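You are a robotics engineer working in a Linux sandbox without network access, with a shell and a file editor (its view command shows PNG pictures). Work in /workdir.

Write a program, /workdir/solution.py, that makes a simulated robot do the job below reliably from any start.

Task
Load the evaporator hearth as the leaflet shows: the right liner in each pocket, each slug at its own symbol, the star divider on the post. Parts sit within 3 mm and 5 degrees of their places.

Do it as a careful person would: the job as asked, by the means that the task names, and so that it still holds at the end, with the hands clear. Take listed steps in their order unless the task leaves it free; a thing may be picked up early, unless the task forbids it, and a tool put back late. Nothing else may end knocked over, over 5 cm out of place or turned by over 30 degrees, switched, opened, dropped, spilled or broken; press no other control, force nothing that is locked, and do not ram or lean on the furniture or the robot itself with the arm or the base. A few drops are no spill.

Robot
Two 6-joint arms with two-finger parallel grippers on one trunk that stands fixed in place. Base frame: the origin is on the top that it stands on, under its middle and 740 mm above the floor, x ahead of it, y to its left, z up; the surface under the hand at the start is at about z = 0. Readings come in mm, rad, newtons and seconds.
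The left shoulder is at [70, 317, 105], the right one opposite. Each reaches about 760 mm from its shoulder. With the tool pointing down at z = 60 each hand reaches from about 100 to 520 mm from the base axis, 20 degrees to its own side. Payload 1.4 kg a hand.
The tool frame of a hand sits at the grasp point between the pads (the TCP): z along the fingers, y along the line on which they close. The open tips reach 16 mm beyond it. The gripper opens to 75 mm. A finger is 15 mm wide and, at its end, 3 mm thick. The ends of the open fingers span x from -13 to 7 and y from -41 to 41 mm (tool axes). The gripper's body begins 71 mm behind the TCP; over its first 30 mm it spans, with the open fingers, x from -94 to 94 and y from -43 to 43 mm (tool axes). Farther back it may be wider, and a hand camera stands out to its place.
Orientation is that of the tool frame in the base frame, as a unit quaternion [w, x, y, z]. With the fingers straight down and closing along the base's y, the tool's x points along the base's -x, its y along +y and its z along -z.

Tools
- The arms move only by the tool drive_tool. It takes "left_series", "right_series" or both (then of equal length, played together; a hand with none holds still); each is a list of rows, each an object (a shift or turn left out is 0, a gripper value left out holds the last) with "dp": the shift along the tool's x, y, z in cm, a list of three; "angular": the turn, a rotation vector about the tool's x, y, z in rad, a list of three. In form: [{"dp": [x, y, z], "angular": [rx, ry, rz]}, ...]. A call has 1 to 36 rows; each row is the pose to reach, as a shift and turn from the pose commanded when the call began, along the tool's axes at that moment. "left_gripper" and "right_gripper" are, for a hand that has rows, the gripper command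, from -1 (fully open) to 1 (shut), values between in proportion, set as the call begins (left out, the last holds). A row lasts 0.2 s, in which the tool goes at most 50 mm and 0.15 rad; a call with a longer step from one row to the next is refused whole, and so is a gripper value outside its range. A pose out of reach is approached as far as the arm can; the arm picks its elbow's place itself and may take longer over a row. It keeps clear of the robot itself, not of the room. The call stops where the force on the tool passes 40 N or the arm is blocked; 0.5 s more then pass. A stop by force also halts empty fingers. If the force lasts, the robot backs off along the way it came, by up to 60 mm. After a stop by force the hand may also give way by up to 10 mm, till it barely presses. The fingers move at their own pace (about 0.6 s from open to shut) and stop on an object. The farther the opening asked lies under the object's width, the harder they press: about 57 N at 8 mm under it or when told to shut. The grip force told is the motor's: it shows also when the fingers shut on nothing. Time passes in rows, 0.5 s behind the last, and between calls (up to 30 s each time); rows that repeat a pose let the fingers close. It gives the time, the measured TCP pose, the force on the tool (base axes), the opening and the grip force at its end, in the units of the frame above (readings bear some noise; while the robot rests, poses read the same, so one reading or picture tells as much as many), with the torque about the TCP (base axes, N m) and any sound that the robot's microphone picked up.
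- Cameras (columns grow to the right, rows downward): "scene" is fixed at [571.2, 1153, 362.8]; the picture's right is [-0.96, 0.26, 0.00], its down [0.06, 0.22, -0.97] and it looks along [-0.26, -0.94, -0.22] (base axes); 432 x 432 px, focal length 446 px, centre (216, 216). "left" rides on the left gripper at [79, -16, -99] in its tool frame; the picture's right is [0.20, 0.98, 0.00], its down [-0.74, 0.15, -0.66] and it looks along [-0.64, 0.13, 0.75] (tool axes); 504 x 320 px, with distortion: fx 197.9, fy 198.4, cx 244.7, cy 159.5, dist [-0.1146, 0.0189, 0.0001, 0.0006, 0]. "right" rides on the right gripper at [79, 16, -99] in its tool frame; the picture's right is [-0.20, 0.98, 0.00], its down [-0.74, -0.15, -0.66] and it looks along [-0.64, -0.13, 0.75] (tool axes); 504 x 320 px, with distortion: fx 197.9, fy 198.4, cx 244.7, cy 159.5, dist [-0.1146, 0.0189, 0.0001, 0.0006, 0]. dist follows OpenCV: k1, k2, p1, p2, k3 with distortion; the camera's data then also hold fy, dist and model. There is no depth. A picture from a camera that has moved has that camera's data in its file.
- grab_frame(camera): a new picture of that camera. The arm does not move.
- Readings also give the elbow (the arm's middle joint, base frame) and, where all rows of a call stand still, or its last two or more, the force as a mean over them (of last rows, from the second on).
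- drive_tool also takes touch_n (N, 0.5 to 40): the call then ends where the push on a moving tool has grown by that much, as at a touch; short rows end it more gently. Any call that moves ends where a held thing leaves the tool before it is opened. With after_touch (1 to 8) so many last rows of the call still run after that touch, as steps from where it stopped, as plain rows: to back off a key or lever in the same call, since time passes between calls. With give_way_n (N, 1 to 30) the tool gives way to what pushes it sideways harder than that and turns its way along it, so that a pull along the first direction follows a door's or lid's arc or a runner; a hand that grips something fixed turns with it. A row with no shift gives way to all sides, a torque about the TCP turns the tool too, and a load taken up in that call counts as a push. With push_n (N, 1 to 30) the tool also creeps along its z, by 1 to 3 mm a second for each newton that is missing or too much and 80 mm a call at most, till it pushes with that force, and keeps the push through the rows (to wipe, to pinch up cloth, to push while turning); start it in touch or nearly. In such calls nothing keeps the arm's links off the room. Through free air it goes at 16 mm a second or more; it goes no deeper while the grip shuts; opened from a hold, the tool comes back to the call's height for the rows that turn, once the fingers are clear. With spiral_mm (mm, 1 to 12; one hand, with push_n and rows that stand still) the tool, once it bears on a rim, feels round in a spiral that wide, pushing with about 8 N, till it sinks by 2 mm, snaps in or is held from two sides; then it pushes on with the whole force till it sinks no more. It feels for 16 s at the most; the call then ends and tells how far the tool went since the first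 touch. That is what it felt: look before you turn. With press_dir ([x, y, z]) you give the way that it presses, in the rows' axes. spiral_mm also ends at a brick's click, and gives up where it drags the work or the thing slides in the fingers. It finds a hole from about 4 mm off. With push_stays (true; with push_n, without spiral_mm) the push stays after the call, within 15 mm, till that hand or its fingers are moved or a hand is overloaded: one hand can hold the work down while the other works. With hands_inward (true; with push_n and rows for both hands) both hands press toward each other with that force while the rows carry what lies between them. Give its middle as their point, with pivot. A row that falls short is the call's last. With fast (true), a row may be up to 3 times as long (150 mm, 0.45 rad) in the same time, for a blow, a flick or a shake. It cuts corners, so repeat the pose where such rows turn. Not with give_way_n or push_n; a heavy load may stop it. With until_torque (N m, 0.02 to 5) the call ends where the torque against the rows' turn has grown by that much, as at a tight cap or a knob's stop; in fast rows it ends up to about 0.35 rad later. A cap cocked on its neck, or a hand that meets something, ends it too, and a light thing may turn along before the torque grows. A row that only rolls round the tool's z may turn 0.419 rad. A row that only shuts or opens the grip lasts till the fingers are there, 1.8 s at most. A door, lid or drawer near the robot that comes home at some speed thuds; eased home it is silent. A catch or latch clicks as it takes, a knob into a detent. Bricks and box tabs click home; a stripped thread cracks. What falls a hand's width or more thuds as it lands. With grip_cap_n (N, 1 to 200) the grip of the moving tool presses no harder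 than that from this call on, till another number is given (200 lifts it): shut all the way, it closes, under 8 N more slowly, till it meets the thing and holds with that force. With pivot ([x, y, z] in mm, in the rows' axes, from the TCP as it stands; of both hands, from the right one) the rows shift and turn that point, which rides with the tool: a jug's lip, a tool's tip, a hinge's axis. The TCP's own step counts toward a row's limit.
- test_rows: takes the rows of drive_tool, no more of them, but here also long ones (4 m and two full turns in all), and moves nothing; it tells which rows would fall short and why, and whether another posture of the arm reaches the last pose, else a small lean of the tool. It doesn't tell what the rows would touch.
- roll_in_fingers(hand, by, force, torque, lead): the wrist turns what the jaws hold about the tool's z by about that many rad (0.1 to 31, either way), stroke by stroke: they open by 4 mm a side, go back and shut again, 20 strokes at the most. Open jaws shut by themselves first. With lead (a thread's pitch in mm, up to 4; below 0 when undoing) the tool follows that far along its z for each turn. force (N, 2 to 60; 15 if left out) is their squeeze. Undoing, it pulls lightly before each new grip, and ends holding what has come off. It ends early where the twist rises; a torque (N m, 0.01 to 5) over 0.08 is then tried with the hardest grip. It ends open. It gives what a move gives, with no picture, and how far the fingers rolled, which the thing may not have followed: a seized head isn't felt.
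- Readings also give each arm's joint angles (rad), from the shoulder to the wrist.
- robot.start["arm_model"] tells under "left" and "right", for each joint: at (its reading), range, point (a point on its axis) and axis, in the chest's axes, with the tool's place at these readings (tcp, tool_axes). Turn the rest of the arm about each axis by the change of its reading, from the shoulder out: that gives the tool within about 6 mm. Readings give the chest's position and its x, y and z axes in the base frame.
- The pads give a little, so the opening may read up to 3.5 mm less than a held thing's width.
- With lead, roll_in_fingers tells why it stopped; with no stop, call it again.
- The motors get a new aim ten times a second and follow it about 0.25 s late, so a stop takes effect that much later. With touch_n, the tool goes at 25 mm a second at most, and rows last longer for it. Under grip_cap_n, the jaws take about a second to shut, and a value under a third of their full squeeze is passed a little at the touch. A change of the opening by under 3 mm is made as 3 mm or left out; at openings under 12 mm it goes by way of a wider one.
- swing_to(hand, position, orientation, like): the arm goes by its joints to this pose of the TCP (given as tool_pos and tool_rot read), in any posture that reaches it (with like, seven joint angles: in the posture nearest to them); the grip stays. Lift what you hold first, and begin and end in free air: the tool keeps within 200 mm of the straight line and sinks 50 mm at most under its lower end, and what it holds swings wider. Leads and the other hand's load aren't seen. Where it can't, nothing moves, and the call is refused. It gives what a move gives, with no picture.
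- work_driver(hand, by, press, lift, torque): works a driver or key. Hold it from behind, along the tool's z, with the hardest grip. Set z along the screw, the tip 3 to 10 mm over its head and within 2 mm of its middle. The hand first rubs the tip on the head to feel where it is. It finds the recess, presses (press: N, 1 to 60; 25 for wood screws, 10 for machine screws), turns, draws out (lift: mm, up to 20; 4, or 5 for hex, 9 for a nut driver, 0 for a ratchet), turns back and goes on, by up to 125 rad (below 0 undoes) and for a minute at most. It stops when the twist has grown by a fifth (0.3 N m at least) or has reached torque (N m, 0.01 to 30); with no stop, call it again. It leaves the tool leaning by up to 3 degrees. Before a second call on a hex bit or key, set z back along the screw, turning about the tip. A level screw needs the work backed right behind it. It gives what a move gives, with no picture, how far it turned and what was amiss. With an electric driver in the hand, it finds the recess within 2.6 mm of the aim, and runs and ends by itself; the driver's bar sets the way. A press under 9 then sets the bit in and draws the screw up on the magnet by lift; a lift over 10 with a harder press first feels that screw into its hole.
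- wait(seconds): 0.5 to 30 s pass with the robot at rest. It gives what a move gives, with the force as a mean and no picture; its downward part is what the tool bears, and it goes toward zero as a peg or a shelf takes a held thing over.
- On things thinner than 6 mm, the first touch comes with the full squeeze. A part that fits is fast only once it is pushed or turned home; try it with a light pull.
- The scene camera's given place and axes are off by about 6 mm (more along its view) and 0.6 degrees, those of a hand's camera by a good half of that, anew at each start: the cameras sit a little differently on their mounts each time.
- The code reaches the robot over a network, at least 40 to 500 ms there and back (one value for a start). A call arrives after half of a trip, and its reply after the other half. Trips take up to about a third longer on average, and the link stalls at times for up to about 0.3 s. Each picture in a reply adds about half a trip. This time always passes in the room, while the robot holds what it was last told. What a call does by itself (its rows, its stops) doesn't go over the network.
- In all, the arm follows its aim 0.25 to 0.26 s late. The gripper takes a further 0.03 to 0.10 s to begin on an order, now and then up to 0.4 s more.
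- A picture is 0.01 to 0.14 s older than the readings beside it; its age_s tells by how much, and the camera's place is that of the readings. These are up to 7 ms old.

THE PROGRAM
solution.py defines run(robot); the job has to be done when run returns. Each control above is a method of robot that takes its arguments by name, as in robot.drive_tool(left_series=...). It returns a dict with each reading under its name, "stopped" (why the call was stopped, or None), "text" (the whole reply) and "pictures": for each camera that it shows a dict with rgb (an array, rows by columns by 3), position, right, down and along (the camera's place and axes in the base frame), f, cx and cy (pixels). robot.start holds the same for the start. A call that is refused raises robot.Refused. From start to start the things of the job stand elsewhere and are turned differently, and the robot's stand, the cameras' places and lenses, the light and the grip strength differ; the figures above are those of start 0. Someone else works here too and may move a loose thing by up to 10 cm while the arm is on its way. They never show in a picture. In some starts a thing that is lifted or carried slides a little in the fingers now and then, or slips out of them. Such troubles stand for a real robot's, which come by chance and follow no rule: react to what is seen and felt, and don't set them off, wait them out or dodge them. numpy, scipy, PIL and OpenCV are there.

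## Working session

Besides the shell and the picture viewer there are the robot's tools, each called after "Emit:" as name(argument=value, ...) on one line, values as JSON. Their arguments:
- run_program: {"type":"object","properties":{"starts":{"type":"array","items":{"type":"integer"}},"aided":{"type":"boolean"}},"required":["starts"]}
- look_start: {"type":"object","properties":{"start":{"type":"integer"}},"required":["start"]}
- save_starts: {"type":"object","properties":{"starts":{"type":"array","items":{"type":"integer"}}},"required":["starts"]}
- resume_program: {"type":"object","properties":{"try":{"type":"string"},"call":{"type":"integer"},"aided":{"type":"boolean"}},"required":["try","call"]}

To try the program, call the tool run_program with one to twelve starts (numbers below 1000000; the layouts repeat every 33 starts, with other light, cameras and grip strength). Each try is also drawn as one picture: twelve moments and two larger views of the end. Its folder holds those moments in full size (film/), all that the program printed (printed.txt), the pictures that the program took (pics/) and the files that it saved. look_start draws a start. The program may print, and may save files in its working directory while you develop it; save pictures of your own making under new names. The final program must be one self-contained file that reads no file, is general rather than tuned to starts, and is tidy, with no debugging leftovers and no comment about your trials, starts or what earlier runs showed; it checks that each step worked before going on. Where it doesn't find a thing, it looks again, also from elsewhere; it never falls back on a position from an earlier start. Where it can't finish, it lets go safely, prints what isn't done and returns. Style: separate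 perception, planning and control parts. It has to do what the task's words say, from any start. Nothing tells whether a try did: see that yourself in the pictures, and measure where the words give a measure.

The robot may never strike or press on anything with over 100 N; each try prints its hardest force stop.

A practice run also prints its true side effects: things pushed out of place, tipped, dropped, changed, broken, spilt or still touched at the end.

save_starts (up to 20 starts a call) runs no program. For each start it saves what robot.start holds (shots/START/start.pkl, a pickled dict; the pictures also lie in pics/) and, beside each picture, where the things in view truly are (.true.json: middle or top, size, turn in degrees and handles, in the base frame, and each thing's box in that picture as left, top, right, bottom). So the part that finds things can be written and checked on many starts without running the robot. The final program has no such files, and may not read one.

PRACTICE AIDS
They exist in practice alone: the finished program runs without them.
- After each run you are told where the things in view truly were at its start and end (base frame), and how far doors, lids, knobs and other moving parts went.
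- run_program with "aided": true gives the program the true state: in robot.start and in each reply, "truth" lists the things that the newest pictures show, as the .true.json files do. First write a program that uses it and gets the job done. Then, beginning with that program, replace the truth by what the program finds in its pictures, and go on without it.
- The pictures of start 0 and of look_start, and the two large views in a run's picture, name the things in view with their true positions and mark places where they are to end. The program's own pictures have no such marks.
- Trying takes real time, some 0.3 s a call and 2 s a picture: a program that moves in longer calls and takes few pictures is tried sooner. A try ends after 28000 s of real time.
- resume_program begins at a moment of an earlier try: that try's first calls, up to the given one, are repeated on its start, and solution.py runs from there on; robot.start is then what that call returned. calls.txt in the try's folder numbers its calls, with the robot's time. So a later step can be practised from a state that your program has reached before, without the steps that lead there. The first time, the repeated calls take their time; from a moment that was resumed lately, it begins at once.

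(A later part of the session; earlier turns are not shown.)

```bash
cd /workdir && cat src/50_scout.py
```

```text
# ======================================================================================
# Control: looking
# ======================================================================================

ASIDES = (0.0, 0.6, -0.6)  # rolls of the hand that give a look from elsewhere
SCAN_REACH = 220.0
CLOSE_LOOKS = ((0.7, 180, -0.6), (0.7, 180, 0.6))  # at the hearth: share of the way out to a pocket, distance, roll
WIDE_LOOKS = ((0.0, 215, 0.9), (0.0, 200, 0.0), (0.0, 215, -0.9))


class Scout:
    """Takes one arm's camera about and keeps what is known of the bench up to date."""

    def __init__(self, arm, bench):
        self.arm, self.bench = arm, bench
        self.parked = False
        self.sweeps = 0

    def travel(self, goal):
        arm = self.arm
        if self.parked:
            self.draw_in(over_foot(arm, 0.0, 190, 200, 0.4))
        arm.recall(goal)
        path = plan_path(arm, self.bench, goal)
        if path is None:
            raise Trouble(f"the {arm.hand} arm has no free way")
        arm.follow(path, FAST)
        if stride(arm.pose, goal) > 25:
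            raise Trouble(f"the {arm.hand} arm was held up on its way")

    def draw_in(self, goal):
        """Goes up and then close round the arm's foot, where nothing stands, to a pose there."""
        arm = self.arm
        poses = [shifted(arm.pose, max(0.0, TRAVEL_HEIGHT - arm.pose[2, 3]) * UP),
                 over_foot(arm, arm.chain.bearing(arm.pose[:3, 3]), 190, goal[2, 3], 0.4), goal]
        self.parked = False
        arm.follow([joints for joints in map(arm.joints_for, poses) if joints is not None], FAST)

    def park(self):
        if not self.parked:
            self.draw_in(parking_pose(self.arm))
            self.parked = True

    def look_at(self, target, distance, aside=0.0):
        pose = plan_view(self.arm, self.bench, target, distance, aside)
        if pose is None:
            raise Trouble(f"the {self.arm.hand} camera can't be brought over {np.round(target[:2])}")
        self.travel(pose)
        if not self.arm.load:
            self.arm.grip(FULL_OPENING, 1)
        return self.arm.view()

    def survey(self):
        """Looks over the whole bench, each time from another height, for what isn't known yet."""
        arm, bench = self.arm, self.bench
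        height, offset = ((220, 0.0), (260, 0.3), (200, -0.25))[self.sweeps % 3]
        arm.grip(FULL_OPENING, 1)
        shots = []
        for bearing in (0.8, 0.2, -0.4, -1.05):
            self.draw_in(over_foot(arm, arm.side * (bearing + offset), 185, height, 0.36))
            shots.append((arm.picture(), arm.read_pose))
        self.sweeps += 1
        if not arm.lessons:
            arm.calibrate([picture for picture, _ in shots])
        middle = arm.chain.foot + (250, -100 * arm.side)
        hearth = bench.hearth
        if hearth is None:
            score, hearth, shot = best_of((*spot_hearth(arm.view(*shot), middle, 420), shot) for shot in shots)
            hearth = fix_hearth(arm, arm.view(*shot), hearth, (), 25.0) if score > 0.1 else None
            if hearth is None:
                raise Trouble("the hearth isn't in sight")
        views = [arm.view(*shot) for shot in shots]
        if bench.leaflet is None:
            bench.leaflet = find_leaflet(views, hearth)
        self.note_trays(views, middle)
        if not bench.all_found(DIVIDER):
            self.note_stars(views, middle, hearth)
        if bench.hearth is None:
            self.read_hearth(hearth)

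    def note_trays(self, views, middle):
        bench = self.bench
        for name in TRAY_SIZES:
            if name not in bench.holders:
                others = [bench.holders[other] for other in TRAY_SIZES if other in bench.holders]
                score, tray = best_of(spot_tray(view, name, middle, 460, others) for view in views)
                P("    tray", name, round(score, 2), tray[:2, 3])
                if score > 0.3:
                    bench.holders[name] = tray

    def note_stars(self, views, middle, hearth):
        """Notes the places where the divider may stand."""
        bench = self.bench
        away = [(*hearth[:2, 3], 150), (0, 0, 120), (*self.arm.chain.foot * (1, -1), 120)]
        away += [(*holder[:2, 3], 110) for holder in bench.holders.values()]
        for view in views:
            hide_leaflet(view, bench.leaflet)
        stars = ranked(spot_divider(view, middle, 560, 0.0, away) for view in views)
        P("    star", [(round(float(score), 2), *pose[:2, 3].astype(int).tolist()) for score, pose in stars])
        bench.hints[DIVIDER] = [pose[:2, 3] for score, pose in stars[::-1] if score > 0.4]
        bench.note(DIVIDER, [Part(DIVIDER.name, standing(place)) for place in bench.hints[DIVIDER][-1:]])

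    def read_hearth(self, rough):
        """Learns the hearth's exact pose and which pocket bears which symbol."""
        for aside in ASIDES:
            view = self.look_at(carry(rough, HEARTH_TOP * UP), 230, aside)
            hearth = fix_hearth(self.arm, view, rough, (), 25.0)
            hearth = None if hearth is None else read_labels(view, hearth)
            if hearth is not None:
                self.bench.holders["hearth"] = hearth
                return
        raise Trouble("the hearth's labels can't be read")

    def fix(self, view, holder, slack):
        """Finds the hearth or a tray again in a picture; tells whether it is there."""
        bench = self.bench
        if holder == "hearth":
            pose = fix_hearth(self.arm, view, bench.hearth, bench.loaded, slack)
        else:
            drums = [(*bench.hearth[:2, 3], HEARTH_RADIUS + 10, HEARTH_TOP), *(part.drum for part in bench.loose)]
            pose = fix_tray(self.arm, view, holder, bench.holders[holder], drums, slack)
        if pose is not None:
            bench.shift(holder, pose)
        return pose is not None

    def scan(self, shape, place, distance, aside):
        """Looks down on a place and notes the parts of one shape that are in sight."""
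        arm, bench = self.arm, self.bench
        view = self.look_at(np.r_[place, 20.0], distance, aside)
        holder = bench.holder_near(place)
        outside = bench.outside(holder, place)
        if outside < 100 and not self.fix(view, holder, 35.0) and holder == shape.name and outside < 0:
            del bench.holders[holder]
            raise Trouble(f"the {holder} tray isn't where it was")
        if shape is DIVIDER:
            pose = fix_divider(arm, view, standing(place, 0.0, bench.floor_at(place)), 200.0)
            bench.note(shape, [] if pose is None else [Part("divider", pose)])
        else:
            self.note_cups(view, shape, place)

    def note_cups(self, view, shape, place):
        """Notes the liners or slugs that a picture shows round a place; fallen ones too where the stock isn't right."""
        bench = self.bench
        hide_hearth(view, bench.hearth)
        hide_leaflet(view, bench.leaflet)

        def spot(fallen):
            poses = spot_cups(view, shape, place, SCAN_REACH, lambda at: min(bench.floor_at(at), TRAY_FLOOR), fallen)
            parts = [Part(kind_of(view, shape, pose) or shape.name, pose) for pose in poses]
            return [part for part in parts if bench.has_room_for(part)]

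        def in_sight(part):
            return part.distance(place) < 0.7 * SCAN_REACH and share_in_sight(view, shape, part.pose) == 1

        unseen = [part for part in bench.parts(shape) if not in_sight(part)]
        bench.note(shape, sorted(spot(False) + unseen, key=lambda part: not part.known))
        if not bench.all_found(shape):
            surplus = bench.stock(shape) - bench.wanted(shape)
            sure = [part for part in bench.parts(shape) if part.known and part.kind not in surplus]
            bench.note(shape, sure + spot(True))
        P("    stock", [(part.kind, *part.place.astype(int).tolist(), *([] if upright(part.pose) else ["FALLEN"])) for part in bench.loose if part.shape is shape], "" if bench.stock(shape) == bench.wanted(shape) else "ODD")

    def locate(self, part, slack):
        """Takes a close look at a part and updates its pose; tells whether it is there."""
        view, bench, shape = self.arm.view(), self.bench, part.shape
        if shape is DIVIDER:
            pose = fix_divider(self.arm, view, part.pose, 200.0 if slack > 10 else slack)
            part.pose = part.pose if pose is None else pose
            return pose is not None
        holder = bench.holder_near(part.place)
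        if not self.fix(view, holder, slack) and slack > 10 and bench.outside(holder, part.place) < 0:
            return False
        if bench.by_hearth(part):
            hide_hearth(view, bench.hearth)
            if bench.on_hearth(part) or share_in_sight(view, shape, part.pose) < 0.6:
                return True
        fits = [fix_cup(view, shape, part.pose, slack / 2)]
        if slack > 10 and (shape in bench.upset or not stands(part.pose)):
            floor = bench.floor_at(part.place)
            fits += [fix_cup(view, shape, standing(part.place, 0.0, floor), slack),
                     fix_fallen(view, shape, middle_of(shape, part.pose), floor, 26.0)]
        likeness, pose = next(fit for fit in fits if fit[0] > best_of(fits)[0] - 0.04)
        P("    cup", [round(float(fit[0]), 2) for fit in fits], (pose - part.pose)[:2, 3], round(tilt_of(pose), 2))
        if likeness < (0.33 if slack > 10 and upright(pose) else 0.23):
            return False
        part.pose = pose
        return True

    def locate_seat(self, seat, slack):
        """Takes a close look at the held part and at the place where it is to go."""
        arm, load = self.arm, self.arm.load
        view = arm.view()
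        pose = fix_held(view, load.shape, arm.pose, arm.pose @ load.pose)
        if not arm.holds(load.shape, seat.holder != "hearth") or (pose is None and seat.holder == "hearth"):
            raise Trouble(f"the {load.kind} isn't in the fingers as it was")
        if pose is not None:
            load.pose = inverse(arm.pose) @ pose
        hide_part(view, load.shape, arm.pose @ load.pose)
        if not self.fix(view, seat.holder, slack) and (slack > 10 or seat.holder == "hearth"):
            raise Trouble(f"the place for the {load.kind} isn't seen")

    def inspect(self, steps):
        """Looks whether the parts of some steps sit in their places, else whether they lie on the hearth."""
        bench = self.bench
        views, doubtful, believed = [], steps, bench.loaded
        for look in (None, *CLOSE_LOOKS * (steps[0] in believed), *WIDE_LOOKS):
            if doubtful:
                share, distance, aside = look or (0, 0, 0)
                target = carry(bench.hearth, [*(share * seat_pose(*doubtful[0])[:2, 3]), HEARTH_TOP])
                view = self.look_at(target, distance, aside) if look else self.arm.view()
                if self.fix(view, "hearth", 20.0 if look else 6.0):
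                    view.pose = inverse(bench.hearth) @ view.pose
                    views.append(view)
                    doubtful = [step for step in doubtful if not is_seated(views, step[0], seat_pose(*step))]
        bench.loaded = [step for step in LEAFLET_STEPS if step in believed + steps and step not in doubtful]
        for shape in {shape_of(kind) for kind, _ in doubtful if views} - {DIVIDER}:
            self.account_for(views, [step for step in doubtful if shape_of(step[0]) is shape], believed)

    def account_for(self, views, steps, believed):
        """Notes where on the hearth some liners or slugs are that don't show clearly in their places."""
        bench, shape = self.bench, shape_of(steps[0][0])
        free = [seat_pose(*step) for step in bench.pending() if shape_of(step[0]) is shape]
        pose = next((seat for (kind, _), seat in itertools.product(steps, free) if is_seated(views, kind, seat)), None)
        if pose is None:
            pose = HearthSearch(views[-4:], shape, bench.loaded).find()
        for kind, place in [step for step in steps if step in believed]:
            seat, offset = seat_pose(kind, place), np.inf
            if pose is not None:
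                offset = np.linalg.norm(middle_of(shape, pose) - middle_of(shape, seat)) + 6 * tilt_of(pose)
            if not 5 < offset < 35 and is_seated(views, kind, seat, 0.45):  # faint, but nothing lies amiss there
                bench.loaded.append((kind, place))
                pose = None if offset <= 5 else pose
        if pose is not None:
            elsewhere = [part for part in bench.parts(shape) if not bench.by_hearth(part)]
            bench.note(shape, [Part(shape.name, bench.hearth @ pose), *elsewhere])
```

```bash
cd /workdir && cat src/60_job.py
```

```text
# ======================================================================================
# Control: handling
# ======================================================================================

GRIP_FORCE = 30.0
CORRIDOR = 1.6  # a part is lowered into its place only while it is this near to its axis


class Handler(Scout):
    """Picks parts up and sets them down with one arm, steered by its camera."""

    def pick(self, part, grasp):
        """Comes down on a part with two close looks, and grips it."""
        arm, bench, shape = self.arm, self.bench, part.shape

        def goal(height):
            return shifted(part.pose @ grasp, height * UP)

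        def require(fine, complaint):
            if not fine:
                bench.forget(part)
                raise Trouble(complaint)

        stood = stands(part.pose)
        self.travel(goal(HOVER))
        arm.grip(plan_opening(bench, part), 1)
        require(self.locate(part, 20.0), f"the {part.kind} isn't where it was")
        if apart(arm.pose, goal(HOVER)) > 25 or stride(arm.pose, goal(HOVER)) > 100 or stands(part.pose) != stood:
            raise Trouble(f"the {part.kind} stands otherwise than thought")
        arm.line(goal(shape.bite + 9), SLOW)
        require(self.locate(part, 6.0), f"the {part.kind} isn't where it was")
        arm.settle(goal(shape.bite + 9), 3.0)
        arm.line(goal(0.0), SLOW, 1)
        require(arm.pose[2, 3] < goal(6.5)[2, 3], f"the fingers don't get down round the {part.kind}")
        arm.settle(goal(0.0), 1.5)
        arm.grip(0.0, 6, grip_cap_n=GRIP_FORCE)
        require(arm.holds(shape, part in bench.astray(shape)), f"the fingers have missed the {part.kind}")
        self.take_up(part)

    def take_up(self, part):
        """Notes how a part sits between the closed fingers, and lifts it."""
        arm, bench, shape = self.arm, self.bench, part.shape
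        if not arm.holds(shape):  # it is held by its ends
            heading = np.arctan2(arm.pose[1, 1], arm.pose[0, 1])
            part.pose = tipped(shape, middle_of(shape, part.pose), np.pi / 2, heading)
        if bench.by_hearth(part) or not arm.holds(shape) or not self.locate(part, 6.0):
            part.pose = shifted(part.pose, -carry(inverse(arm.pose), middle_of(shape, part.pose))[1] * arm.pose[:3, 1])
        bench.loose.remove(part)
        if part.pose[2, 3] > TRAY_RIM + 4 and not bench.on_hearth(part):  # it lay on another one
            bench.loose.append(Part(shape.name, standing(part.place, 0.0, TRAY_FLOOR)))
        arm.load = Part(part.kind, inverse(arm.pose) @ part.pose)
        arm.line(shifted(arm.pose, 30 * UP), 2 * SLOW, 0)

    def place(self, seat):
        """Carries the held part to a seat, lowers it into it and lets go."""
        arm, bench, load = self.arm, self.bench, self.arm.load
        rest, _ = plan_release(arm, bench, load.shape, load.pose, seat)
        if rest is None:
            raise Trouble(f"the {load.kind} can't be set down as it is held")

        def goal(height):
            return shifted(bench.pose_of(seat) @ rest, height * UP) @ inverse(load.pose)

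        self.travel(goal(HOVER))
        self.locate_seat(seat, 20.0)
        arm.line(goal(seat.depth + 8), SLOW)
        self.locate_seat(seat, 6.0)
        drop = 1.0
        if seat.holder == "hearth":
            self.thread(goal, seat.depth, 3.5)
            self.locate_seat(seat, 6.0)
            self.thread(goal, seat.depth, -3.0)
            tips = carry(goal(0.0), [[7, 0, 16], [-8, 0, 16]])[:, 2].min()
            drop += max(0.0, load.shape.mouth - tips)
        arm.line(goal(drop), CREEP if load.shape is DIVIDER else 2 * CREEP)
        P("    release", load.kind, ((arm.pose @ arm.load.pose) - bench.pose_of(seat))[:3, 3].round(1), round(drop, 1))
        if seat.holder != "hearth" and arm.pose[2, 3] > goal(drop + 15)[2, 3] and load.shape is not DIVIDER:
            bench.loose.append(Part(load.shape.name, bench.pose_of(seat)))
            raise Trouble(f"something stands where the {load.kind} was to go")
        if seat.holder == "hearth" and arm.pose[2, 3] > goal(drop + 4.5)[2, 3]:
            raise Trouble(f"the {load.kind} doesn't go down into its place")
        arm.load = None
        arm.grip(2 * load.shape.radius + NARROW_GAPE)
        self.lift(arm.pose[2, 3] + 35)

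    def thread(self, goal, mouth, until):
        """Lowers the held part in short steps, keeping it on its place's axis, to a height over that place's mouth.

        Where the part catches on the mouth, it is raised again, as it can't be steered while it rests there.
        """
        arm = self.arm
        heights = [np.inf] * 3
        for _ in range(20):
            miss = ((arm.pose - goal(mouth)) @ arm.load.pose)[:3, 3]
            aside, height = np.linalg.norm(miss[:2]), miss[2]
            P("    step", round(aside, 1), round(height, 1))
            if height < until and (aside < CORRIDOR or height < -3):
                return
            if heights[-3] - 1.0 < height < 3.0:
                heights, target = [np.inf] * 3, 5.0
            else:
                heights.append(height)
                target = height - (3.0 if aside < CORRIDOR else 0.5)
            arm.nudge(goal(mouth + (max(target, 2.0) if aside > 2 * CORRIDOR else target)))
        raise Trouble(f"the {arm.load.kind} doesn't enter its place")

    def lift(self, height):
        """Raises the hand, as straight as its reach allows, and goes on where it is stopped."""
        arm = self.arm
        for inward in (0.0, 0.0, 0.0, 0.4, 0.4, 1.0, -0.5):
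            if arm.pose[2, 3] < height - 8:
                way = np.r_[inward * unit(arm.chain.foot - arm.pose[:2, 3]), 1.0]
                with contextlib.suppress(Trouble):
                    arm.line(shifted(arm.pose, min(height - arm.pose[2, 3], 40) * way), SLOW)

    def back_off(self):
        """After a trouble: lets go of what isn't truly held and rises into free air."""
        arm = self.arm
        if arm.load and not arm.holds(arm.load.shape, anyhow=True):
            self.bench.miss(arm.load.shape, arm.pose[:2, 3])
            arm.load = None
        if not arm.load:
            with contextlib.suppress(Trouble):
                arm.grip(arm.opening + NARROW_GAPE)
        self.lift(TRAVEL_HEIGHT)
        with contextlib.suppress(Trouble):
            arm.reset(arm.joints)

    def let_go(self):
        """Lowers what the hand holds onto whatever lies under it, and opens."""
        arm = self.arm
        body = carry(arm.pose @ arm.load.pose, body_of(arm.load.shape))
        floor = self.bench.floor_at(body.mean(0))
        with contextlib.suppress(Trouble):
            arm.line(shifted(arm.pose, ((POST_TOP if floor == HEARTH_TOP else floor) - body[:, 2].min()) * UP), SLOW)
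        self.bench.miss(arm.load.shape, body.mean(0)[:2])
        arm.load = None
        self.back_off()


# ======================================================================================
# Control: the job
# ======================================================================================

ATTEMPTS, LOOKS = 16, 10  # for one step; for one search


class Job:
    """Works through the leaflet with the left arm; the right one fetches what stands too far from it."""

    def __init__(self, robot):
        self.bench = Bench()
        arms = Arm(robot, "left"), Arm(robot, "right")
        for arm, other in (arms, arms[::-1]):
            arm.neighbour = np.vstack(other.chain.balls(other.joints_for(parking_pose(other)), FULL_OPENING))
        self.left, self.right = (Handler(arm, self.bench) for arm in arms)
        self.active = self.right
        self.looks = 0  # taken in search of parts since the last step was done

    @contextlib.contextmanager
    def attempt(self):
        """Backs off where a step doesn't work, or where a picture gives nothing to reckon with."""
        try:
            yield
        except (Trouble, ValueError, cv2.error) as trouble:
            print(f"Trouble: {trouble}")
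            self.active.back_off()

    def use(self, handler):
        """Only one arm is away from its parking place at a time."""
        if handler is not self.active:
            self.active.park()
            self.active = handler
            handler.arm.reset(handler.arm.joints)
        if not handler.sweeps:
            handler.survey()
        return handler

    def nearer(self, place):
        left, right = (handler.arm.chain.distance(place) for handler in (self.left, self.right))
        return self.right if left > max(620, right) else self.left

    def survey(self, handler):
        sweeps = handler.sweeps
        if self.use(handler).sweeps == sweeps:
            handler.survey()

    def look_for(self, shape):
        """Takes one more look for the parts of a shape, each time from elsewhere."""
        bench, count = self.bench, self.looks
        self.looks += 1
        tray = LINER.name if shape is LINER else SLUG.name
        anew = not bench.hints[shape] or tray not in bench.holders
        if tray not in bench.holders or (anew and shape is DIVIDER):
            bench.hints[shape].clear()
            self.survey(min(self.right, self.left, key=lambda handler: handler.sweeps))
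        if tray not in bench.holders:
            raise Trouble(f"the {tray} tray isn't in sight")
        if anew:
            bench.hints[shape][:0] = plan_search(bench, tray)[::-1]
            bench.dead_ends.clear()
        place = bench.hints[shape].pop()
        handler = self.use(self.nearer(place))
        handler.scan(shape, place, (290, 230, 350)[count // 4 % 3], ASIDES[count % 3])
        missing = bench.wanted(shape) - bench.stock(shape)
        astray = bench.astray(shape)
        at_hearth = bench.by_hearth(astray[0]) if astray else bench.outside("hearth", place) < 0
        if missing and at_hearth and shape in bench.upset:
            steps = [next(step for step in bench.pending() if step[0] == kind) for kind in missing]
            handler.inspect(steps + bench.on_top())

    def take_stock(self, shape):
        """Looks for the parts of a shape until all are found, or all but one that lies astray."""
        bench = self.bench
        for count in range(LOOKS):
            missing = (bench.wanted(shape) - bench.stock(shape)).total()
            if bench.all_found(shape) or (bench.astray(shape) and (missing < 2 or count > 2)):
                return
            with self.attempt():
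                self.look_for(shape)

    def choose(self, kind):
        """The part to handle next: the nearest of a kind, or first one that lies astray."""
        bench, shape = self.bench, shape_of(kind)
        astray = [part for part in bench.astray(shape) if part.known or not bench.all_found(shape)]
        if astray:
            return astray[0]
        if not 0 < bench.stock(shape)[kind] <= bench.wanted(shape)[kind]:
            raise Trouble(f"the {kind} isn't found")
        return min((part for part in bench.loose if part.kind == kind),
                   key=lambda part: self.left.arm.chain.distance(part.place))

    def relay(self, part):
        """Stands a part on a free spot in a tray, where the left hand gets a good grasp of it."""
        bench = self.bench
        seats = [seat for seat in plan_rests(self.left.arm, bench, part)
                 if apart(bench.pose_of(seat), part.pose) > 30 or not stands(part.pose)]
        handlers = [self.left] if bench.on_hearth(part) else [self.left, self.right]
        handler, _ = cheapest([(handler.arm.chain.distance(part.place) / 100, handler) for handler in handlers],
                              lambda handler: plan_grasp(handler.arm, bench, part, seats)[1])
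        if handler is self.right:
            self.use(handler).fix(handler.look_at(bench.pose_of(seats[0])[:3, 3], 290), seats[0].holder, 45.0)
            handler.scan(part.shape, part.place, 260, 0.0)
            part = min(bench.loose, key=lambda other: apart(other.pose, part.pose), default=part)
        if part not in bench.loose:
            raise Trouble(f"the {part.kind} isn't where it was")
        grasp = handler and plan_grasp(handler.arm, bench, part, seats)[0]
        if grasp is None:
            bench.forget(part)
            raise Trouble(f"neither hand can take the {part.kind}")
        self.use(handler).pick(part, grasp)
        self.put_aside()

    def put_aside(self):
        """Sets the held part down in a tray."""
        bench, arm, load = self.bench, self.active.arm, self.active.arm.load

        def cost(seat):
            rest, effort = plan_release(arm, bench, load.shape, load.pose, seat)
            if rest is None:
                return np.inf
            goal = shifted(bench.pose_of(seat) @ rest, HOVER * UP) @ inverse(load.pose)
            return effort if plan_path(arm, bench, goal) else np.inf

        seat, _ = cheapest([((seat.holder != load.shape.name) + apart(bench.pose_of(seat), arm.pose) / 200, seat)
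                            for seat in plan_rests(self.left.arm, bench, load)], cost)
        if seat is None:
            if bench.floor_at(arm.pose[:2, 3]) == 0:
                self.active.let_go()
            raise Trouble(f"there is no room to put the {load.kind} down")
        bench.miss(load.shape, bench.pose_of(seat)[:2, 3])
        self.active.place(seat)

    def work_on(self, step):
        """Does a step of the leaflet, or what has to be done before it."""
        bench, left, seat, shape = self.bench, self.left, final_seat(*step), shape_of(step[0])
        if bench.hearth is None:
            self.survey(left)
        if self.active.arm.load:
            self.put_aside()
        self.take_stock(shape)
        if bench.pending()[:1] != [step]:
            return
        part = self.choose(step[0])
        grasp = None if part in bench.astray(shape) else plan_grasp(left.arm, bench, part, [seat])[0]
        if grasp is None:
            self.relay(part)
            return
        self.use(left).pick(part, grasp)
        left.place(seat)
        bench.loaded.append(step)
        left.inspect([step] if bench.wanted(shape) or shape is DIVIDER else bench.on_top())
        if step not in bench.loaded:
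            bench.miss(shape, bench.pose_of(seat)[:2, 3])
            raise Trouble(f"the {part.kind} doesn't sit in its place")
        self.looks = 0
        bench.hints[shape].clear()
        bench.dead_ends.clear()
        if bench.all_found(shape):
            bench.upset.discard(shape)

    def finish(self):
        """Empties the hand, takes it clear of the work and tells what isn't done."""
        if self.active.arm.load:
            with self.attempt():
                self.put_aside()
        if self.active.arm.load:
            self.active.let_go()
        for _ in range(2):
            with self.attempt():
                self.active.park()
        undone = ", ".join(f"{kind} at {place}" for kind, place in self.bench.pending())
        print(f"Not done: {undone}." if undone else "The hearth is loaded.")

    def run(self):
        bench, tries = self.bench, Counter()
        with self.attempt():
            self.active.arm.reset(self.active.arm.joints)
        while bench.pending() and tries[bench.pending()[0]] < ATTEMPTS:
            step = bench.pending()[0]
            tries[step] += 1
            with self.attempt():
                self.work_on(step)
        self.finish()


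def run(robot):
    Job(robot).run()
```

```bash
cd /workdir && cat src/30_plan.py
```

```text
# ======================================================================================
# Planning
# ======================================================================================

JOINTS = [0, 1, 3, 4, 5, 6]  # the readings that belong to real joints
FULL_OPENING = 75.0
GAPE, NARROW_GAPE = 20.0, 10.0  # how much wider than a part the fingers open, off and on the hearth
GRIP_POINT = np.array([0.0, 0.0, 15.0])  # the middle of the fingertips
HOVER = 42.0  # height over a grasp or a release at which the first close look is taken
TRAVEL_HEIGHT = 120.0


@dataclass(eq=False)
class Part:
    kind: str  # its shape's name as long as it isn't recognised
    pose: np.ndarray

    @property
    def shape(self):
        return shape_of(self.kind)

    @property
    def known(self):
        return self.kind != self.shape.name

    @property
    def place(self):
        return middle_of(self.shape, self.pose)[:2]

    @property
    def drum(self):
        """An upright drum (x, y, radius, top) that holds its body."""
        top = carry(self.pose, body_of(self.shape))[:, 2].max()
        return (*self.place, self.shape.radius + 3 * np.sin(tilt_of(self.pose)), top)

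    def distance(self, place):
        return np.linalg.norm(self.place - place)


@dataclass
class Seat:
    """A place where a part can be set down."""

    holder: str  # "hearth" or a tray's name
    pose: np.ndarray  # the part's pose in the holder's frame
    depth: float  # from the mouth down to the seat


def final_seat(kind, place):
    shape = shape_of(kind)
    return Seat("hearth", seat_pose(kind, place), shape.mouth - shape.seat)


@dataclass
class Bench:
    """What is known of the things on the bench."""

    holders: dict = field(default_factory=dict)  # the poses of the hearth and the trays
    leaflet: np.ndarray = None
    loose: list = field(default_factory=list)  # parts that have been seen outside their places
    hints: dict = field(default_factory=lambda: defaultdict(list))  # for a shape, where to look for it, best last
    dead_ends: list = field(default_factory=list)  # parts that seemed to lie astray but couldn't be taken
    upset: set = field(default_factory=set)  # the shapes of which a part may have fallen over
    loaded: list = field(default_factory=list)  # the leaflet's steps that are done

    @property
    def hearth(self):
        return self.holders.get("hearth")

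    def parts(self, shape):
        return [part for part in self.loose if part.shape is shape]

    def pose_of(self, seat):
        return self.holders[seat.holder] @ seat.pose

    def outside(self, holder, place):
        """How far a place lies outside a holder's edge."""
        local = carry(inverse(self.holders[holder]), [*place[:2], 0.0])[:2]
        if holder == "hearth":
            return np.linalg.norm(local) - HEARTH_RADIUS
        return np.max(np.abs(local) - np.array(TRAY_SIZES[holder]) / 2)

    def holder_near(self, place):
        return min(self.holders, key=lambda holder: self.outside(holder, place))

    def floor_at(self, place):
        holder = self.holder_near(place)
        return 0.0 if self.outside(holder, place) > 0 else HEARTH_TOP if holder == "hearth" else TRAY_FLOOR

    def shift(self, holder, pose):
        """Gives a holder a new pose, and with it the parts on and by it."""
        for part in self.loose + self.dead_ends:
            if self.holder_near(part.pose[:3, 3]) == holder:
                part.pose = pose @ inverse(self.holders[holder]) @ part.pose
        self.holders[holder] = pose

    def miss(self, shape, place):
        """Notes that a part has to be looked for near a place."""
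        self.hints[shape].append(place)
        self.upset.add(shape)

    def forget(self, part):
        if part in self.astray(part.shape):
            self.dead_ends.append(part)
        self.loose.remove(part)
        self.miss(part.shape, part.place)

    def has_room_for(self, part):
        """Whether a part that seems to show on the bench can be there, or is only the likeness of something else."""
        if self.floor_at(part.place) == 0:
            return all(star.distance(part.place) > 0.8 * BLADE_REACH for star in self.parts(DIVIDER))
        return self.holder_near(part.place) in ("liner", part.shape.name)

    def note(self, shape, parts):
        """Replaces the loose parts of a shape; of several at one place, the first counts."""
        kept = []
        for part in parts:
            if all(part.distance(other.place) > 1.7 * shape.radius for other in kept):
                kept.append(part)
        self.loose = [part for part in self.loose if part.shape is not shape] + kept

    def on_hearth(self, part):
        return self.outside("hearth", part.place) < 0

    def by_hearth(self, part):
        """Whether a part is so near to the hearth that this may hide it from the hand's camera."""
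        return self.outside("hearth", part.place) < 35 and self.floor_at(part.place) != TRAY_FLOOR

    def astray(self, shape):
        """The liners or slugs that lie fallen over, on one another, or wrongly on or close by the hearth."""
        return [part for part in self.parts(shape)
                if shape is not DIVIDER and (self.by_hearth(part) or not stands(part.pose))
                and sum(part.distance(other.place) < 1.5 * shape.radius for other in self.dead_ends) < 2]

    def pending(self):
        return [step for step in LEAFLET_STEPS if step not in self.loaded]

    def on_top(self):
        """The steps done whose parts aren't covered by others."""
        return [(kind, place) for kind, place in self.loaded if kind not in LINERS or (place, place) not in self.loaded]

    def stock(self, shape):
        """The kinds of a shape that are known to stand loose."""
        return Counter(part.kind for part in self.parts(shape) if part.known)

    def wanted(self, shape):
        """The kinds of a shape that are still to be loaded."""
        return Counter(kind for kind, _ in self.pending() if shape_of(kind) is shape)

    def all_found(self, shape):
        return self.stock(shape) == self.wanted(shape)


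class Chain:
    """The kinematics of one arm."""

    def __init__(self, model, chest):
        self.rest = np.array(model["at"])[JOINTS]
        self.low, self.high = np.array(model["range"])[JOINTS].T
        self.points = np.array(model["point"])[JOINTS] + chest
        self.axes = unit(np.array(model["axis"])[JOINTS])
        self.tool = frame(turn(turn_vector(np.array(model["tool_axes"]).T)), np.array(model["tcp"]) + chest)
        self.foot = self.points[0, :2]

    def bearing(self, place):
        return np.arctan2(place[1] - self.foot[1], place[0] - self.foot[0])

    def distance(self, place):
        return np.linalg.norm(place[:2] - self.foot)

    def links(self, joints):
        """The tool's pose, and a point on and the direction of each joint's axis."""
        pose, points, axes = np.eye(4), [], []
        for point, axis, angle in zip(self.points, self.axes, joints - self.rest):
            points.append(carry(pose, point))
            axes.append(pose[:3, :3] @ axis)
            rotation = turn(axis * angle)
            pose = pose @ frame(rotation, point - rotation @ point)
        return pose @ self.tool, np.array(points), np.array(axes)

    def pose(self, joints):
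        return self.links(joints)[0]

    def step(self, joints, start, goal):
        """The change of the joints that takes the tool from one pose to another nearby."""
        pose, points, axes = self.links(joints)
        slope = np.r_[np.cross(axes, pose[:3, 3] - points).T, 200 * axes.T]
        miss = np.r_[goal[:3, 3] - start[:3, 3], 200 * turn_vector(goal[:3, :3] @ start[:3, :3].T)]
        return np.linalg.solve(slope.T @ slope + 10 * np.eye(6), slope.T @ miss)

    def leeway(self, joints):
        """How far the joints are from their limits and the elbow from being stretched."""
        return min(np.min(joints - self.low), np.min(self.high - joints), (joints[2] - 0.35) / 3)

    def solve(self, goal):
        """The joint angles for a pose, elbow up; None if it is out of reach."""
        wrist = carry(goal, [-44, 0, -165])
        if self.distance(wrist) > 600:
            return None
        swing = self.bearing(wrist) - self.bearing(self.points[3])
        joints = np.array([self.rest[0] + self.axes[0, 2] * swing, 0.4, 1.5, 1.0, np.pi / 2, 0.0])
        for _ in range(25):
            change = self.step(joints, self.pose(joints), goal)
            joints += change / max(1.0, np.abs(change).max() / 0.5)
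            if np.abs(change).max() < 1e-4:
                exact = np.linalg.norm(self.pose(joints)[:3, 3] - goal[:3, 3]) < 0.2
                return joints if exact and self.leeway(joints) > 0 else None
        return None

    def balls(self, joints, opening):
        """Three sets of balls (x, y, z, radius): they cover the hand, the forearm and the upper arm with its foot."""
        pose, points, _ = self.links(joints)
        finger = np.array([[2, 1.5, 11, 4], [-4, 1.5, 11, 4], [0, 3, 0, 6], [-11, 3, 0, 6], [-3, 6, -16, 10],
                           [-20, 4, -16, 10], [-18, 8, -40, 24], [-10, 8, -60, 22], [-55, 4, -64, 24]])
        finger = finger + [0, opening / 2, 0, 0]
        body = [[x, y, -86, 30] for x in (-20, -70) for y in (-28, 28)]
        hand = np.vstack([finger, finger * [1, -1, 1, 1], body, [[-44, 0, -135, 38], [30, 0, -112, 18]],
                          [[86, y, -106, 26] for y in (-16, 16)]])
        hand[:, :3] = carry(pose, hand[:, :3])
        wrist = carry(pose, [-44, 0, -165])
        forearm = [np.r_[points[3] + share * (points[2] - points[3]), 48] for share in np.linspace(0, 1, 6)]
        upper_arm = [np.r_[points[1] + share * (points[2] - points[1]), 38] for share in np.linspace(0, 1, 9)]
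        plate = [[*(self.foot + (0, y)), 11, 64] for y in np.linspace(-52, 52, 5)]
        return (hand, np.vstack([np.r_[wrist + 1.4 * (points[4] - wrist), 44], *forearm]),
                np.vstack([plate, [[*self.foot, z, 42] for z in (55, 90)], upper_arm]))


def hand_axes(heading, tilt):
    """Fingers down and closing level, then leant by tilt so that they point along the heading."""
    return turn_z(heading) @ turn([0.0, -tilt, 0.0]) @ np.diag([-1.0, 1.0, -1.0])


def over_foot(arm, bearing, radius, height, tilt):
    """A pose in the arm's plane."""
    return frame(hand_axes(bearing, tilt), [*(arm.chain.foot + radius * direction(bearing)), height])


def parking_pose(arm):
    return over_foot(arm, 1.5 * arm.side, 250, 200, 0.5)


def gap_to_drum(balls, x, y, radius, top):
    outside = np.c_[np.linalg.norm(balls[:, :2] - (x, y), axis=1) - radius, balls[:, 2] - top]
    distance = np.linalg.norm(np.maximum(outside, 0), axis=1) + np.minimum(outside.max(1), 0)
    return np.min(distance - balls[:, 3])


def gap_to_rod(balls, start, end, radius):
    along = np.subtract(end, start)
    share = np.clip((balls[:, :3] - start) @ along / (along @ along), 0, 1)
    return np.min(np.linalg.norm(balls[:, :3] - start - share[:, None] * along, axis=1) - balls[:, 3]) - radius


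def gap_between(balls, others):
    return np.min(np.linalg.norm(balls[:, None, :3] - others[:, :3], axis=2) - balls[:, 3:] - others[:, 3])


def gap_to_leaflet(balls, leaflet):
    """The stand is taken a little larger than it is, as its pose is known only roughly."""
    x, y, z = carry(inverse(leaflet), balls[:, :3]).T
    front = z * np.sin(LEAFLET_LEAN) - (y + LEAFLET_DEPTH / 2 + 10) * np.cos(LEAFLET_LEAN)
    section = np.max([front, y - LEAFLET_DEPTH / 2, z - LEAFLET_HEIGHT], axis=0)
    outside = np.c_[np.abs(x) - LEAFLET_WIDTH / 2 - 25, section]
    return np.min(np.linalg.norm(np.maximum(outside, 0), axis=1) + np.minimum(outside.max(1), 0) - balls[:, 3])


def crowding(arm, bench, joints, opening):
    """0 where a posture keeps a comfortable distance from everything, 1 or more where it touches."""
    read = arm.chain.pose(joints)
    hand, forearm, upper_arm = arm.chain.balls(joints, opening)
    own_gap = gap_between(hand, upper_arm)  # the robot judges this one by its readings
    hand[:, :3] = carry(arm.as_true(read) @ inverse(read), hand[:, :3])
    bare = whole = np.vstack([hand, forearm])
    if arm.load and arm.load.shape is DIVIDER:
        tips = moved(arm.as_true(read) @ arm.load.pose, ring(BLADE_REACH - 8, 9.0, count=12))
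        load = np.c_[tips[:, :3], np.full(12, 10.0)]
        arms = np.vstack([upper_arm, arm.neighbour])
        own_gap = min(own_gap, gap_between(load, arms[arms[:, 2] > 20]))  # it passes over the foot plates
        whole = np.vstack([bare, load])
    gaps = [(arm.chain.leeway(joints), 0.1),
            (np.min(bare[:, 2] - bare[:, 3]), 2),
            (gap_to_drum(whole, 0, 0, 55, 75), 20),
            (gap_to_rod(whole, (0, 0, 90), (-130, 0, 600), 36), 20),
            (own_gap - 6, 16),
            (gap_between(bare, arm.neighbour), 40)]
    if bench.hearth is not None:
        for radius, top in ((HEARTH_RADIUS, HEARTH_TOP), (POCKET_RING + LINER.radius, POST_TOP - 4)):
            gaps.append((gap_to_drum(bare[bare[:, 3] > 8], *bench.hearth[:2, 3], radius, top), 6))
        gaps.append((np.min(carry(inverse(bench.hearth), bare[:, :3])[:, 0] - bare[:, 3]) + WALL_DISTANCE, 30))
    if bench.leaflet is not None:
        gaps.append((gap_to_leaflet(whole, bench.leaflet), 35))
    for part in bench.loose:
        gaps.append((gap_to_drum(hand, *part.drum), 6))
        if part.shape is DIVIDER:
            gaps.append((gap_to_drum(hand, *part.place, BLADE_REACH, part.pose[2, 3] + BLADE_HEIGHT), 6))
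    return max(0.0, *(1 - gap / comfortable for gap, comfortable in gaps))


def cheapest(options, extra):
    """Of options (cost, value), the value whose cost and extra cost are least together, and that sum."""
    best = (None, np.inf)
    for cost, value in sorted(options, key=lambda option: option[0]):
        if cost >= best[1]:
            break
        best = min(best, (value, cost + extra(value)), key=lambda option: option[1])
    return best


def strain(arm, bench, pose, opening, heights=(0.0, HOVER)):
    """The cost of being at a pose and over it: it grows near other things and near the end of the reach."""
    worst = 0.0
    for height in heights:
        joints = arm.joints_for(shifted(pose, height * UP))
        worst = np.inf if joints is None else max(worst, crowding(arm, bench, joints, opening))
        if worst >= 1:
            return np.inf
    return worst + 4 * worst ** 3


def plan_view(arm, bench, target, distance, aside=0.0):
    """A free pose from which the camera looks down on a point, clear of the fingers; None if there is none."""
    in_tool = arm.mount[:3, 3] + distance * unit(np.array([-0.27, 0.05, 0.96]))
    options = []
    for tilt, roll in itertools.product(np.arange(0.0, 0.9, 0.1), np.arange(-1.5, 1.6, 0.3)):
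        axes = hand_axes(arm.chain.bearing(target) + roll, tilt)
        pose = frame(axes, target - axes @ in_tool)
        options.append((tilt + 0.6 * abs(roll - aside), shifted(pose, max(0.0, TRAVEL_HEIGHT - pose[2, 3]) * UP)))
    return cheapest(options, lambda pose: strain(arm, bench, pose, FULL_OPENING, (0.0,)))[0]


def plan_search(bench, holder):
    """The places to look at for a part, in turn: a tray, the way from it to the hearth, all round."""
    tray, hearth = bench.holders[holder][:2, 3], bench.hearth[:2, 3]
    middle = (tray + hearth) / 2
    return [tray, tray, middle, hearth, *(middle + 270 * direction(np.arange(6) * SIXTH))]


def roll_of(arm, pose):
    """How far the hand is turned out of the arm's plane."""
    return wrap(np.arctan2(-pose[0, 1], pose[1, 1]) - arm.chain.bearing(pose[:3, 3]))


def plan_release(arm, bench, shape, held, seat):
    """The pose in its seat's frame in which a held part is set down most easily (or None), and its cost.

    In a tray, a liner or slug may be let go aslant where the hand can't turn it upright.
    """
    count = 6 if shape is DIVIDER else 24
    attitudes = [np.eye(3)] if abs(held[1, 2]) < 0.3 else []
    if shape is not DIVIDER and seat.holder != "hearth":
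        attitudes += [hand_axes(0.0, tilt) @ held[:3, :3] for tilt in np.arange(-0.96, 1.0, 0.12)]
    options = []
    for yaw, attitude in itertools.product(np.arange(count) * 2 * np.pi / count, attitudes):
        axes = turn_z(yaw) @ attitude
        pose = grounded(shape, frame(axes, -shape.height / 2 * axes[:, 2]), 0.0)
        tool = bench.pose_of(seat) @ pose @ inverse(held)
        if tool[2, 2] < -0.55 and abs(roll_of(arm, tool)) < 2.1:
            options.append((0.3 * abs(roll_of(arm, tool)) + 4 * tilt_of(pose), (pose, tool)))
    choice, cost = cheapest(options, lambda option: strain(arm, bench, option[1], 2 * shape.radius + NARROW_GAPE))
    return choice and choice[0], cost


def plan_opening(bench, part):
    return 2 * part.shape.radius + (NARROW_GAPE if bench.on_hearth(part) else GAPE)


def plan_grasp(arm, bench, part, seats):
    """The tool's pose in a part's frame that serves best to take it to one of some seats (or None), and its cost."""
    shape = part.shape
    others = replace(bench, loose=[other for other in bench.loose if other is not part])
    floor = shape.mouth if bench.on_hearth(part) else bench.floor_at(part.place)
    options = []
    steepest = shape.steepest if any(seat.holder == "hearth" for seat in seats) else 1.0
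    tilts = np.arange(-0.45, steepest, 0.05 if upright(part.pose) else 0.1)
    for tilt, roll in itertools.product(tilts, np.arange(-1.8, 1.9, 0.3)):
        axes = hand_axes(arm.chain.bearing(part.place) + roll, tilt)
        lengthwise = abs(axes[:, 1] @ part.pose[:3, 2])  # a lying part can be taken by its ends too
        height = shape.height / 2 if lengthwise > 0.93 else shape.height - shape.bite + 4
        tips = carry(part.pose, height * UP) - 4 * UP
        tips[2] = max(tips[2], floor + 3 + 7 * abs(tilt))
        if not 0.17 < lengthwise <= 0.93:
            options.append((1.5 * abs(tilt - 0.1) + 0.3 * abs(roll), frame(axes, tips - axes @ GRIP_POINT)))
    release_costs = {}

    def extra(pose):
        cost = strain(arm, others, pose, plan_opening(bench, part))
        held = inverse(pose) @ part.pose
        lean = round(np.arctan2(held[0, 2], held[2, 2]), 2) if abs(held[1, 2]) < 0.3 else None
        if cost < np.inf and lean not in release_costs:
            costs = (plan_release(arm, others, shape, held, seat)[1] for seat in seats)
            release_costs[lean] = next(filter(np.isfinite, costs), np.inf)
        return cost + release_costs.get(lean, 0.0)

    pose, cost = cheapest(options, extra)
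    return None if pose is None else inverse(part.pose) @ pose, cost


def plan_rests(arm, bench, part):
    """Some free spots for a part in the trays whose contents are known, at an easy distance from an arm."""
    radius = BLADE_REACH if part.shape is DIVIDER else part.shape.radius + GAPE
    others = [other for other in bench.loose if other is not part]
    rests = []
    for tray in [name for name in TRAY_SIZES if name in bench.holders and (name == "liner" or part.shape is not LINER)]:
        options = []
        for spot in grid(80, 10):
            seat = Seat(tray, standing(spot, 0.0, TRAY_FLOOR), TRAY_RIM - TRAY_FLOOR)
            place = bench.pose_of(seat)[:2, 3]
            room = min([100, *(other.distance(place) - other.shape.radius for other in others)])
            if room > radius and bench.outside(tray, place) < 1 - radius:
                options.append((room - np.linalg.norm(spot) - 0.8 * abs(arm.chain.distance(place) - 300), seat))
        for _ in range(3):
            rests += [best_of(options)[1]] if options else []
            options = [(ease, seat) for ease, seat in options if apart(seat.pose, rests[-1].pose) > 35]
    return sorted(rests, key=lambda seat: seat.holder != "slug")


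def plan_path(arm, bench, goal):
    """Joint angles that lead up, round the arm's foot and down to a pose; None if there is no free way."""
    def polar(pose):
        return np.array([arm.chain.distance(pose[:3, 3]), pose[2, 3], arm.chain.bearing(pose[:3, 3]),
                         roll_of(arm, pose), np.arctan2(-pose[2, 0], -pose[2, 2])])

    def joints_at(radius, height, bearing, roll, tilt):
        for give in np.arange(0.0, 0.5, 0.07):
            axes = turn_z(bearing) @ turn([0, -give, 0]) @ hand_axes(roll, tilt)
            joints = arm.joints_for(frame(axes, [*(arm.chain.foot + radius * direction(bearing)), height]))
            if joints is not None and arm.chain.leeway(joints) > 0.04:
                return joints
        return None

    ends = np.array([polar(arm.pose), polar(goal)])
    ends[:, 1] = np.maximum(ends[:, 1], TRAVEL_HEIGHT + (20 if arm.load and arm.load.shape is DIVIDER else 0))
    count = 3 + int(apart(arm.pose, goal) / 45 + abs(ends[1, 3] - ends[0, 3]) / 0.4)
    last = arm.joints_for(goal)
    best = (None, 0.85)
    bulges = ((0, 0), (60, 0), (-60, 0), (0, 50), (120, 0), (-120, 0), (60, 60), (-100, 60))
    for bulge, stagger in itertools.product(bulges, (0.0, 0.8)):  # staggered, the arm swings while it is drawn in
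        shares = np.linspace(0, 1, int(count * (1 + stagger)))
        early = np.array([1, 0, 0, 0, 1]) == (ends[1, 0] < ends[0, 0])
        stations = ends[0] + (ends[1] - ends[0]) * np.clip(shares[:, None] * (1 + stagger) - stagger * ~early, 0, 1)
        stations[:, :2] += np.outer(np.sin(np.pi * shares), bulge)
        path = [joints_at(*station) for station in stations] + [last]
        if all(joints is not None for joints in path):
            crowd = max(crowding(arm, bench, joints, arm.opening) for joints in path[1:-1])
            if crowd < best[1] - 0.05:
                best = (path, crowd)
            if crowd < 0.2:
                break
    return best[0]
```

```bash
cd /workdir && cat dev/o.sh; dev/o.sh 030_start289 90 97 170; echo; dev/o.sh 030_start316 96 105 170; echo; dev/o.sh 030_start291 12 16 150
```

```text
#!/bin/bash
# compact log: dev/o.sh run from to
awk -v a=$2 -v b=$3 '/^v[0-9]/{n=substr($1,2)+0; if(n>=a&&n<=b)printf "\n"} n>=a&&n<=b{printf "%s |",$0}' /workdir/runs/$1/out.txt | sed -E 's/ +/ /g; s/\[ /[/g; s/locate_target/lt/; s/lean\[[^]]*\]//g' | cut -c1-${4:-330}; echo

v90 t514 work_on/inspect [382.7 245.4 116.3] tilt 6 roll 3 open 40.3 F [-1.1 1. -3.3] | level q0.70 s0.78 d[0. 2.6]  rise -0.4 | seating Ge [0.75] | seating Au [0.74] | s
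v91 t519 inspect/look_at [361.2 168.7 125.9] tilt 0 roll -33 open 74.9 F [0.2 -0.5 -1.2] | level q0.73 s0.82 d[-0.9 -3.7]  rise -0.3 | seating Ti [0.9, 0.92] | seating Cu
v92 t524 scan/look_at [253. -83. 182.7] tilt 23 roll -1 open 74.9 F [-2.4 5.2 -3. ] | level q0.70 s1.00 d[-2. 3.1]  rise -7.2 |
v93 t529 pick/locate [275.1 -145.2 89.3] tilt 14 roll 0 open 45.2 F [-2.8 4.8 0. ] | level q0.85 s0.33 d[-0.9 -1.3]  rise -9.9 | TROUBLE the divider stands otherwise than
v94 t539 pick/locate [267.6 -53. 91.8] tilt 6 roll 0 open 45.2 F [0.8 -0.8 -1.3] | level q0.81 s0.97 d[2. -2.2]  rise -4.0 |
v95 t543 pick/locate [270.2 -52.3 70.5] tilt 6 roll -1 open 45.2 F [3.7 -6.7 1.5] | level q0.79 s0.94 d[0.6 -0.3]  rise -4.1 |
v96 t549 take_up/locate [270.1 -53.4 48.3] tilt 6 roll -1 open 23.4 F [0.1 0.2 2.5] | level q0.83 s0.76 d[-0.2 -0.2]  rise -3.6 |
v97 t555 place/locate_seat [369.1 194.2 143.6] tilt 6 roll 19 open 23.4 F [7.2 -3. 0.5] | fix_held q0.51/0.52/0.52 top[-0.4 0.1 2.7] was[-0.3 0.1 2.9] rot[0.1 0. -0. ] [1



v96 t590 inspect/look_at [257.8 246.7 131.3] tilt -0 roll -30 open 74.9 F [-3.3 2.4 -3.1] | level q0.79 s0.66 d[14.3 -4. ]  rise 0.2 | seating Ge [0.72, 0.78] | seating T
v97 t594 scan/look_at [401.4 -4.7 180.3] tilt 28 roll -0 open 74.9 F [-6.3 5.7 -4.2] | level q0.76 s1.00 d[-7.6 1.6]  rise -9.0 | plan_grasp [2.2s] |
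v98 t602 pick/locate [475.1 -41.2 84.9] tilt 22 roll 0 open 43.6 F [-6.2 4.3 -2.2] | level q0.82 s0.97 d[0. -0.6]  rise -7.5 |
v99 t605 pick/locate [476.7 -35.8 67.9] tilt 23 roll -0 open 43.2 F [9.1 -8.4 2.3] | level q0.75 s1.00 d[0.4 -0.1]  rise -8.8 |
v100 t612 take_up/locate [477.1 -38.1 47. ] tilt 23 roll -0 open 23.4 F [-4.2 4.2 0. ] | level q0.77 s0.94 d[-1.5 -0.8]  rise -7.9 | plan_path None [2.7s] | TROUBLE the l
v101 t627 place/locate_seat [178. 69.8 89.1] tilt 21 roll -22 open 23.4 F [0.1 -0.1 1.1] | fix_held q0.55/0.55/0.55 top[-3.5 -0.1 3.9] was[-3.6 -0.1 3.6] rot[-0.4 -0.6 -0
v102 t631 place/locate_seat [178. 66. 63.7] tilt 21 roll -22 open 23.4 F [1. 1.8 -0.4] | fix_held q0.58/0.58/0.58 top[-3.5 0. 4. ] was[-3.5 -0.1 3.9] rot[0.1 -0.2 0.1] [1
v103 t645 scan/look_at [137.8 84.9 196.4] tilt 17 roll 41 open 74.5 F [1.3 4.3 -4.5] | level q0.75 s0.90 d[-0.9 0.1]  rise -7.5 | level q0.82 s1.00 d[0.4 -0.4]  rise -7.5
v104 t651 pick/locate [177.9 59.8 92.9] tilt 3 roll 0 open 44.3 F [-1.5 2. 0.7] | level q0.77 s1.00 d[0.3 -0.5]  rise -2.4 |
v105 t654 pick/locate [180.4 62.6 74.4] tilt 3 roll -1 open 44.3 F [-0.8 -1.2 1.9] | level q0.75 s1.00 d[0.3 0.1]  rise -2.3 |



v12 t112 place/locate_seat [305.9 187.3 108.8] tilt 33 roll 33 open 37.1 F [2.4 -1.5 2. ] | fix_held q0.70/0.70/0.70 top[-9.5 -0.2 10.5] was[-9.5 -0.2
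v13 t115 place/locate_seat [302.6 178.4 90.6] tilt 34 roll 36 open 37.1 F [1.3 1.5 2.4] | fix_held q0.59/0.60/0.60 top[-9.5 -0.2 10.5] was[-9.5 -0.2 1
v14 t118 place/locate_seat [302.3 177.6 82.9] tilt 34 roll 37 open 37.1 F [1.3 0.4 2.2] | fix_held q0.46/0.46/0.54 top[-9.5 -0.2 10.5] was[-9.5 -0.2 1
v15 t154 place/locate_seat [500. 337. 71.3] tilt 34 roll -5 open 37.1 F [0.4 -0.6 2.4] | fix_held q0.58/0.58/0.58 top[-9.5 -0.2 10.5] was[-9.5 -0.2 10
v16 t157 place/locate_seat [508.2 329.3 47.3] tilt 34 roll -5 open 37.1 F [0.3 0.1 2.9] | fix_held q0.55/0.55/0.55 top[-9.5 -0.2 10.5] was[-9.5 -0.2 1
```

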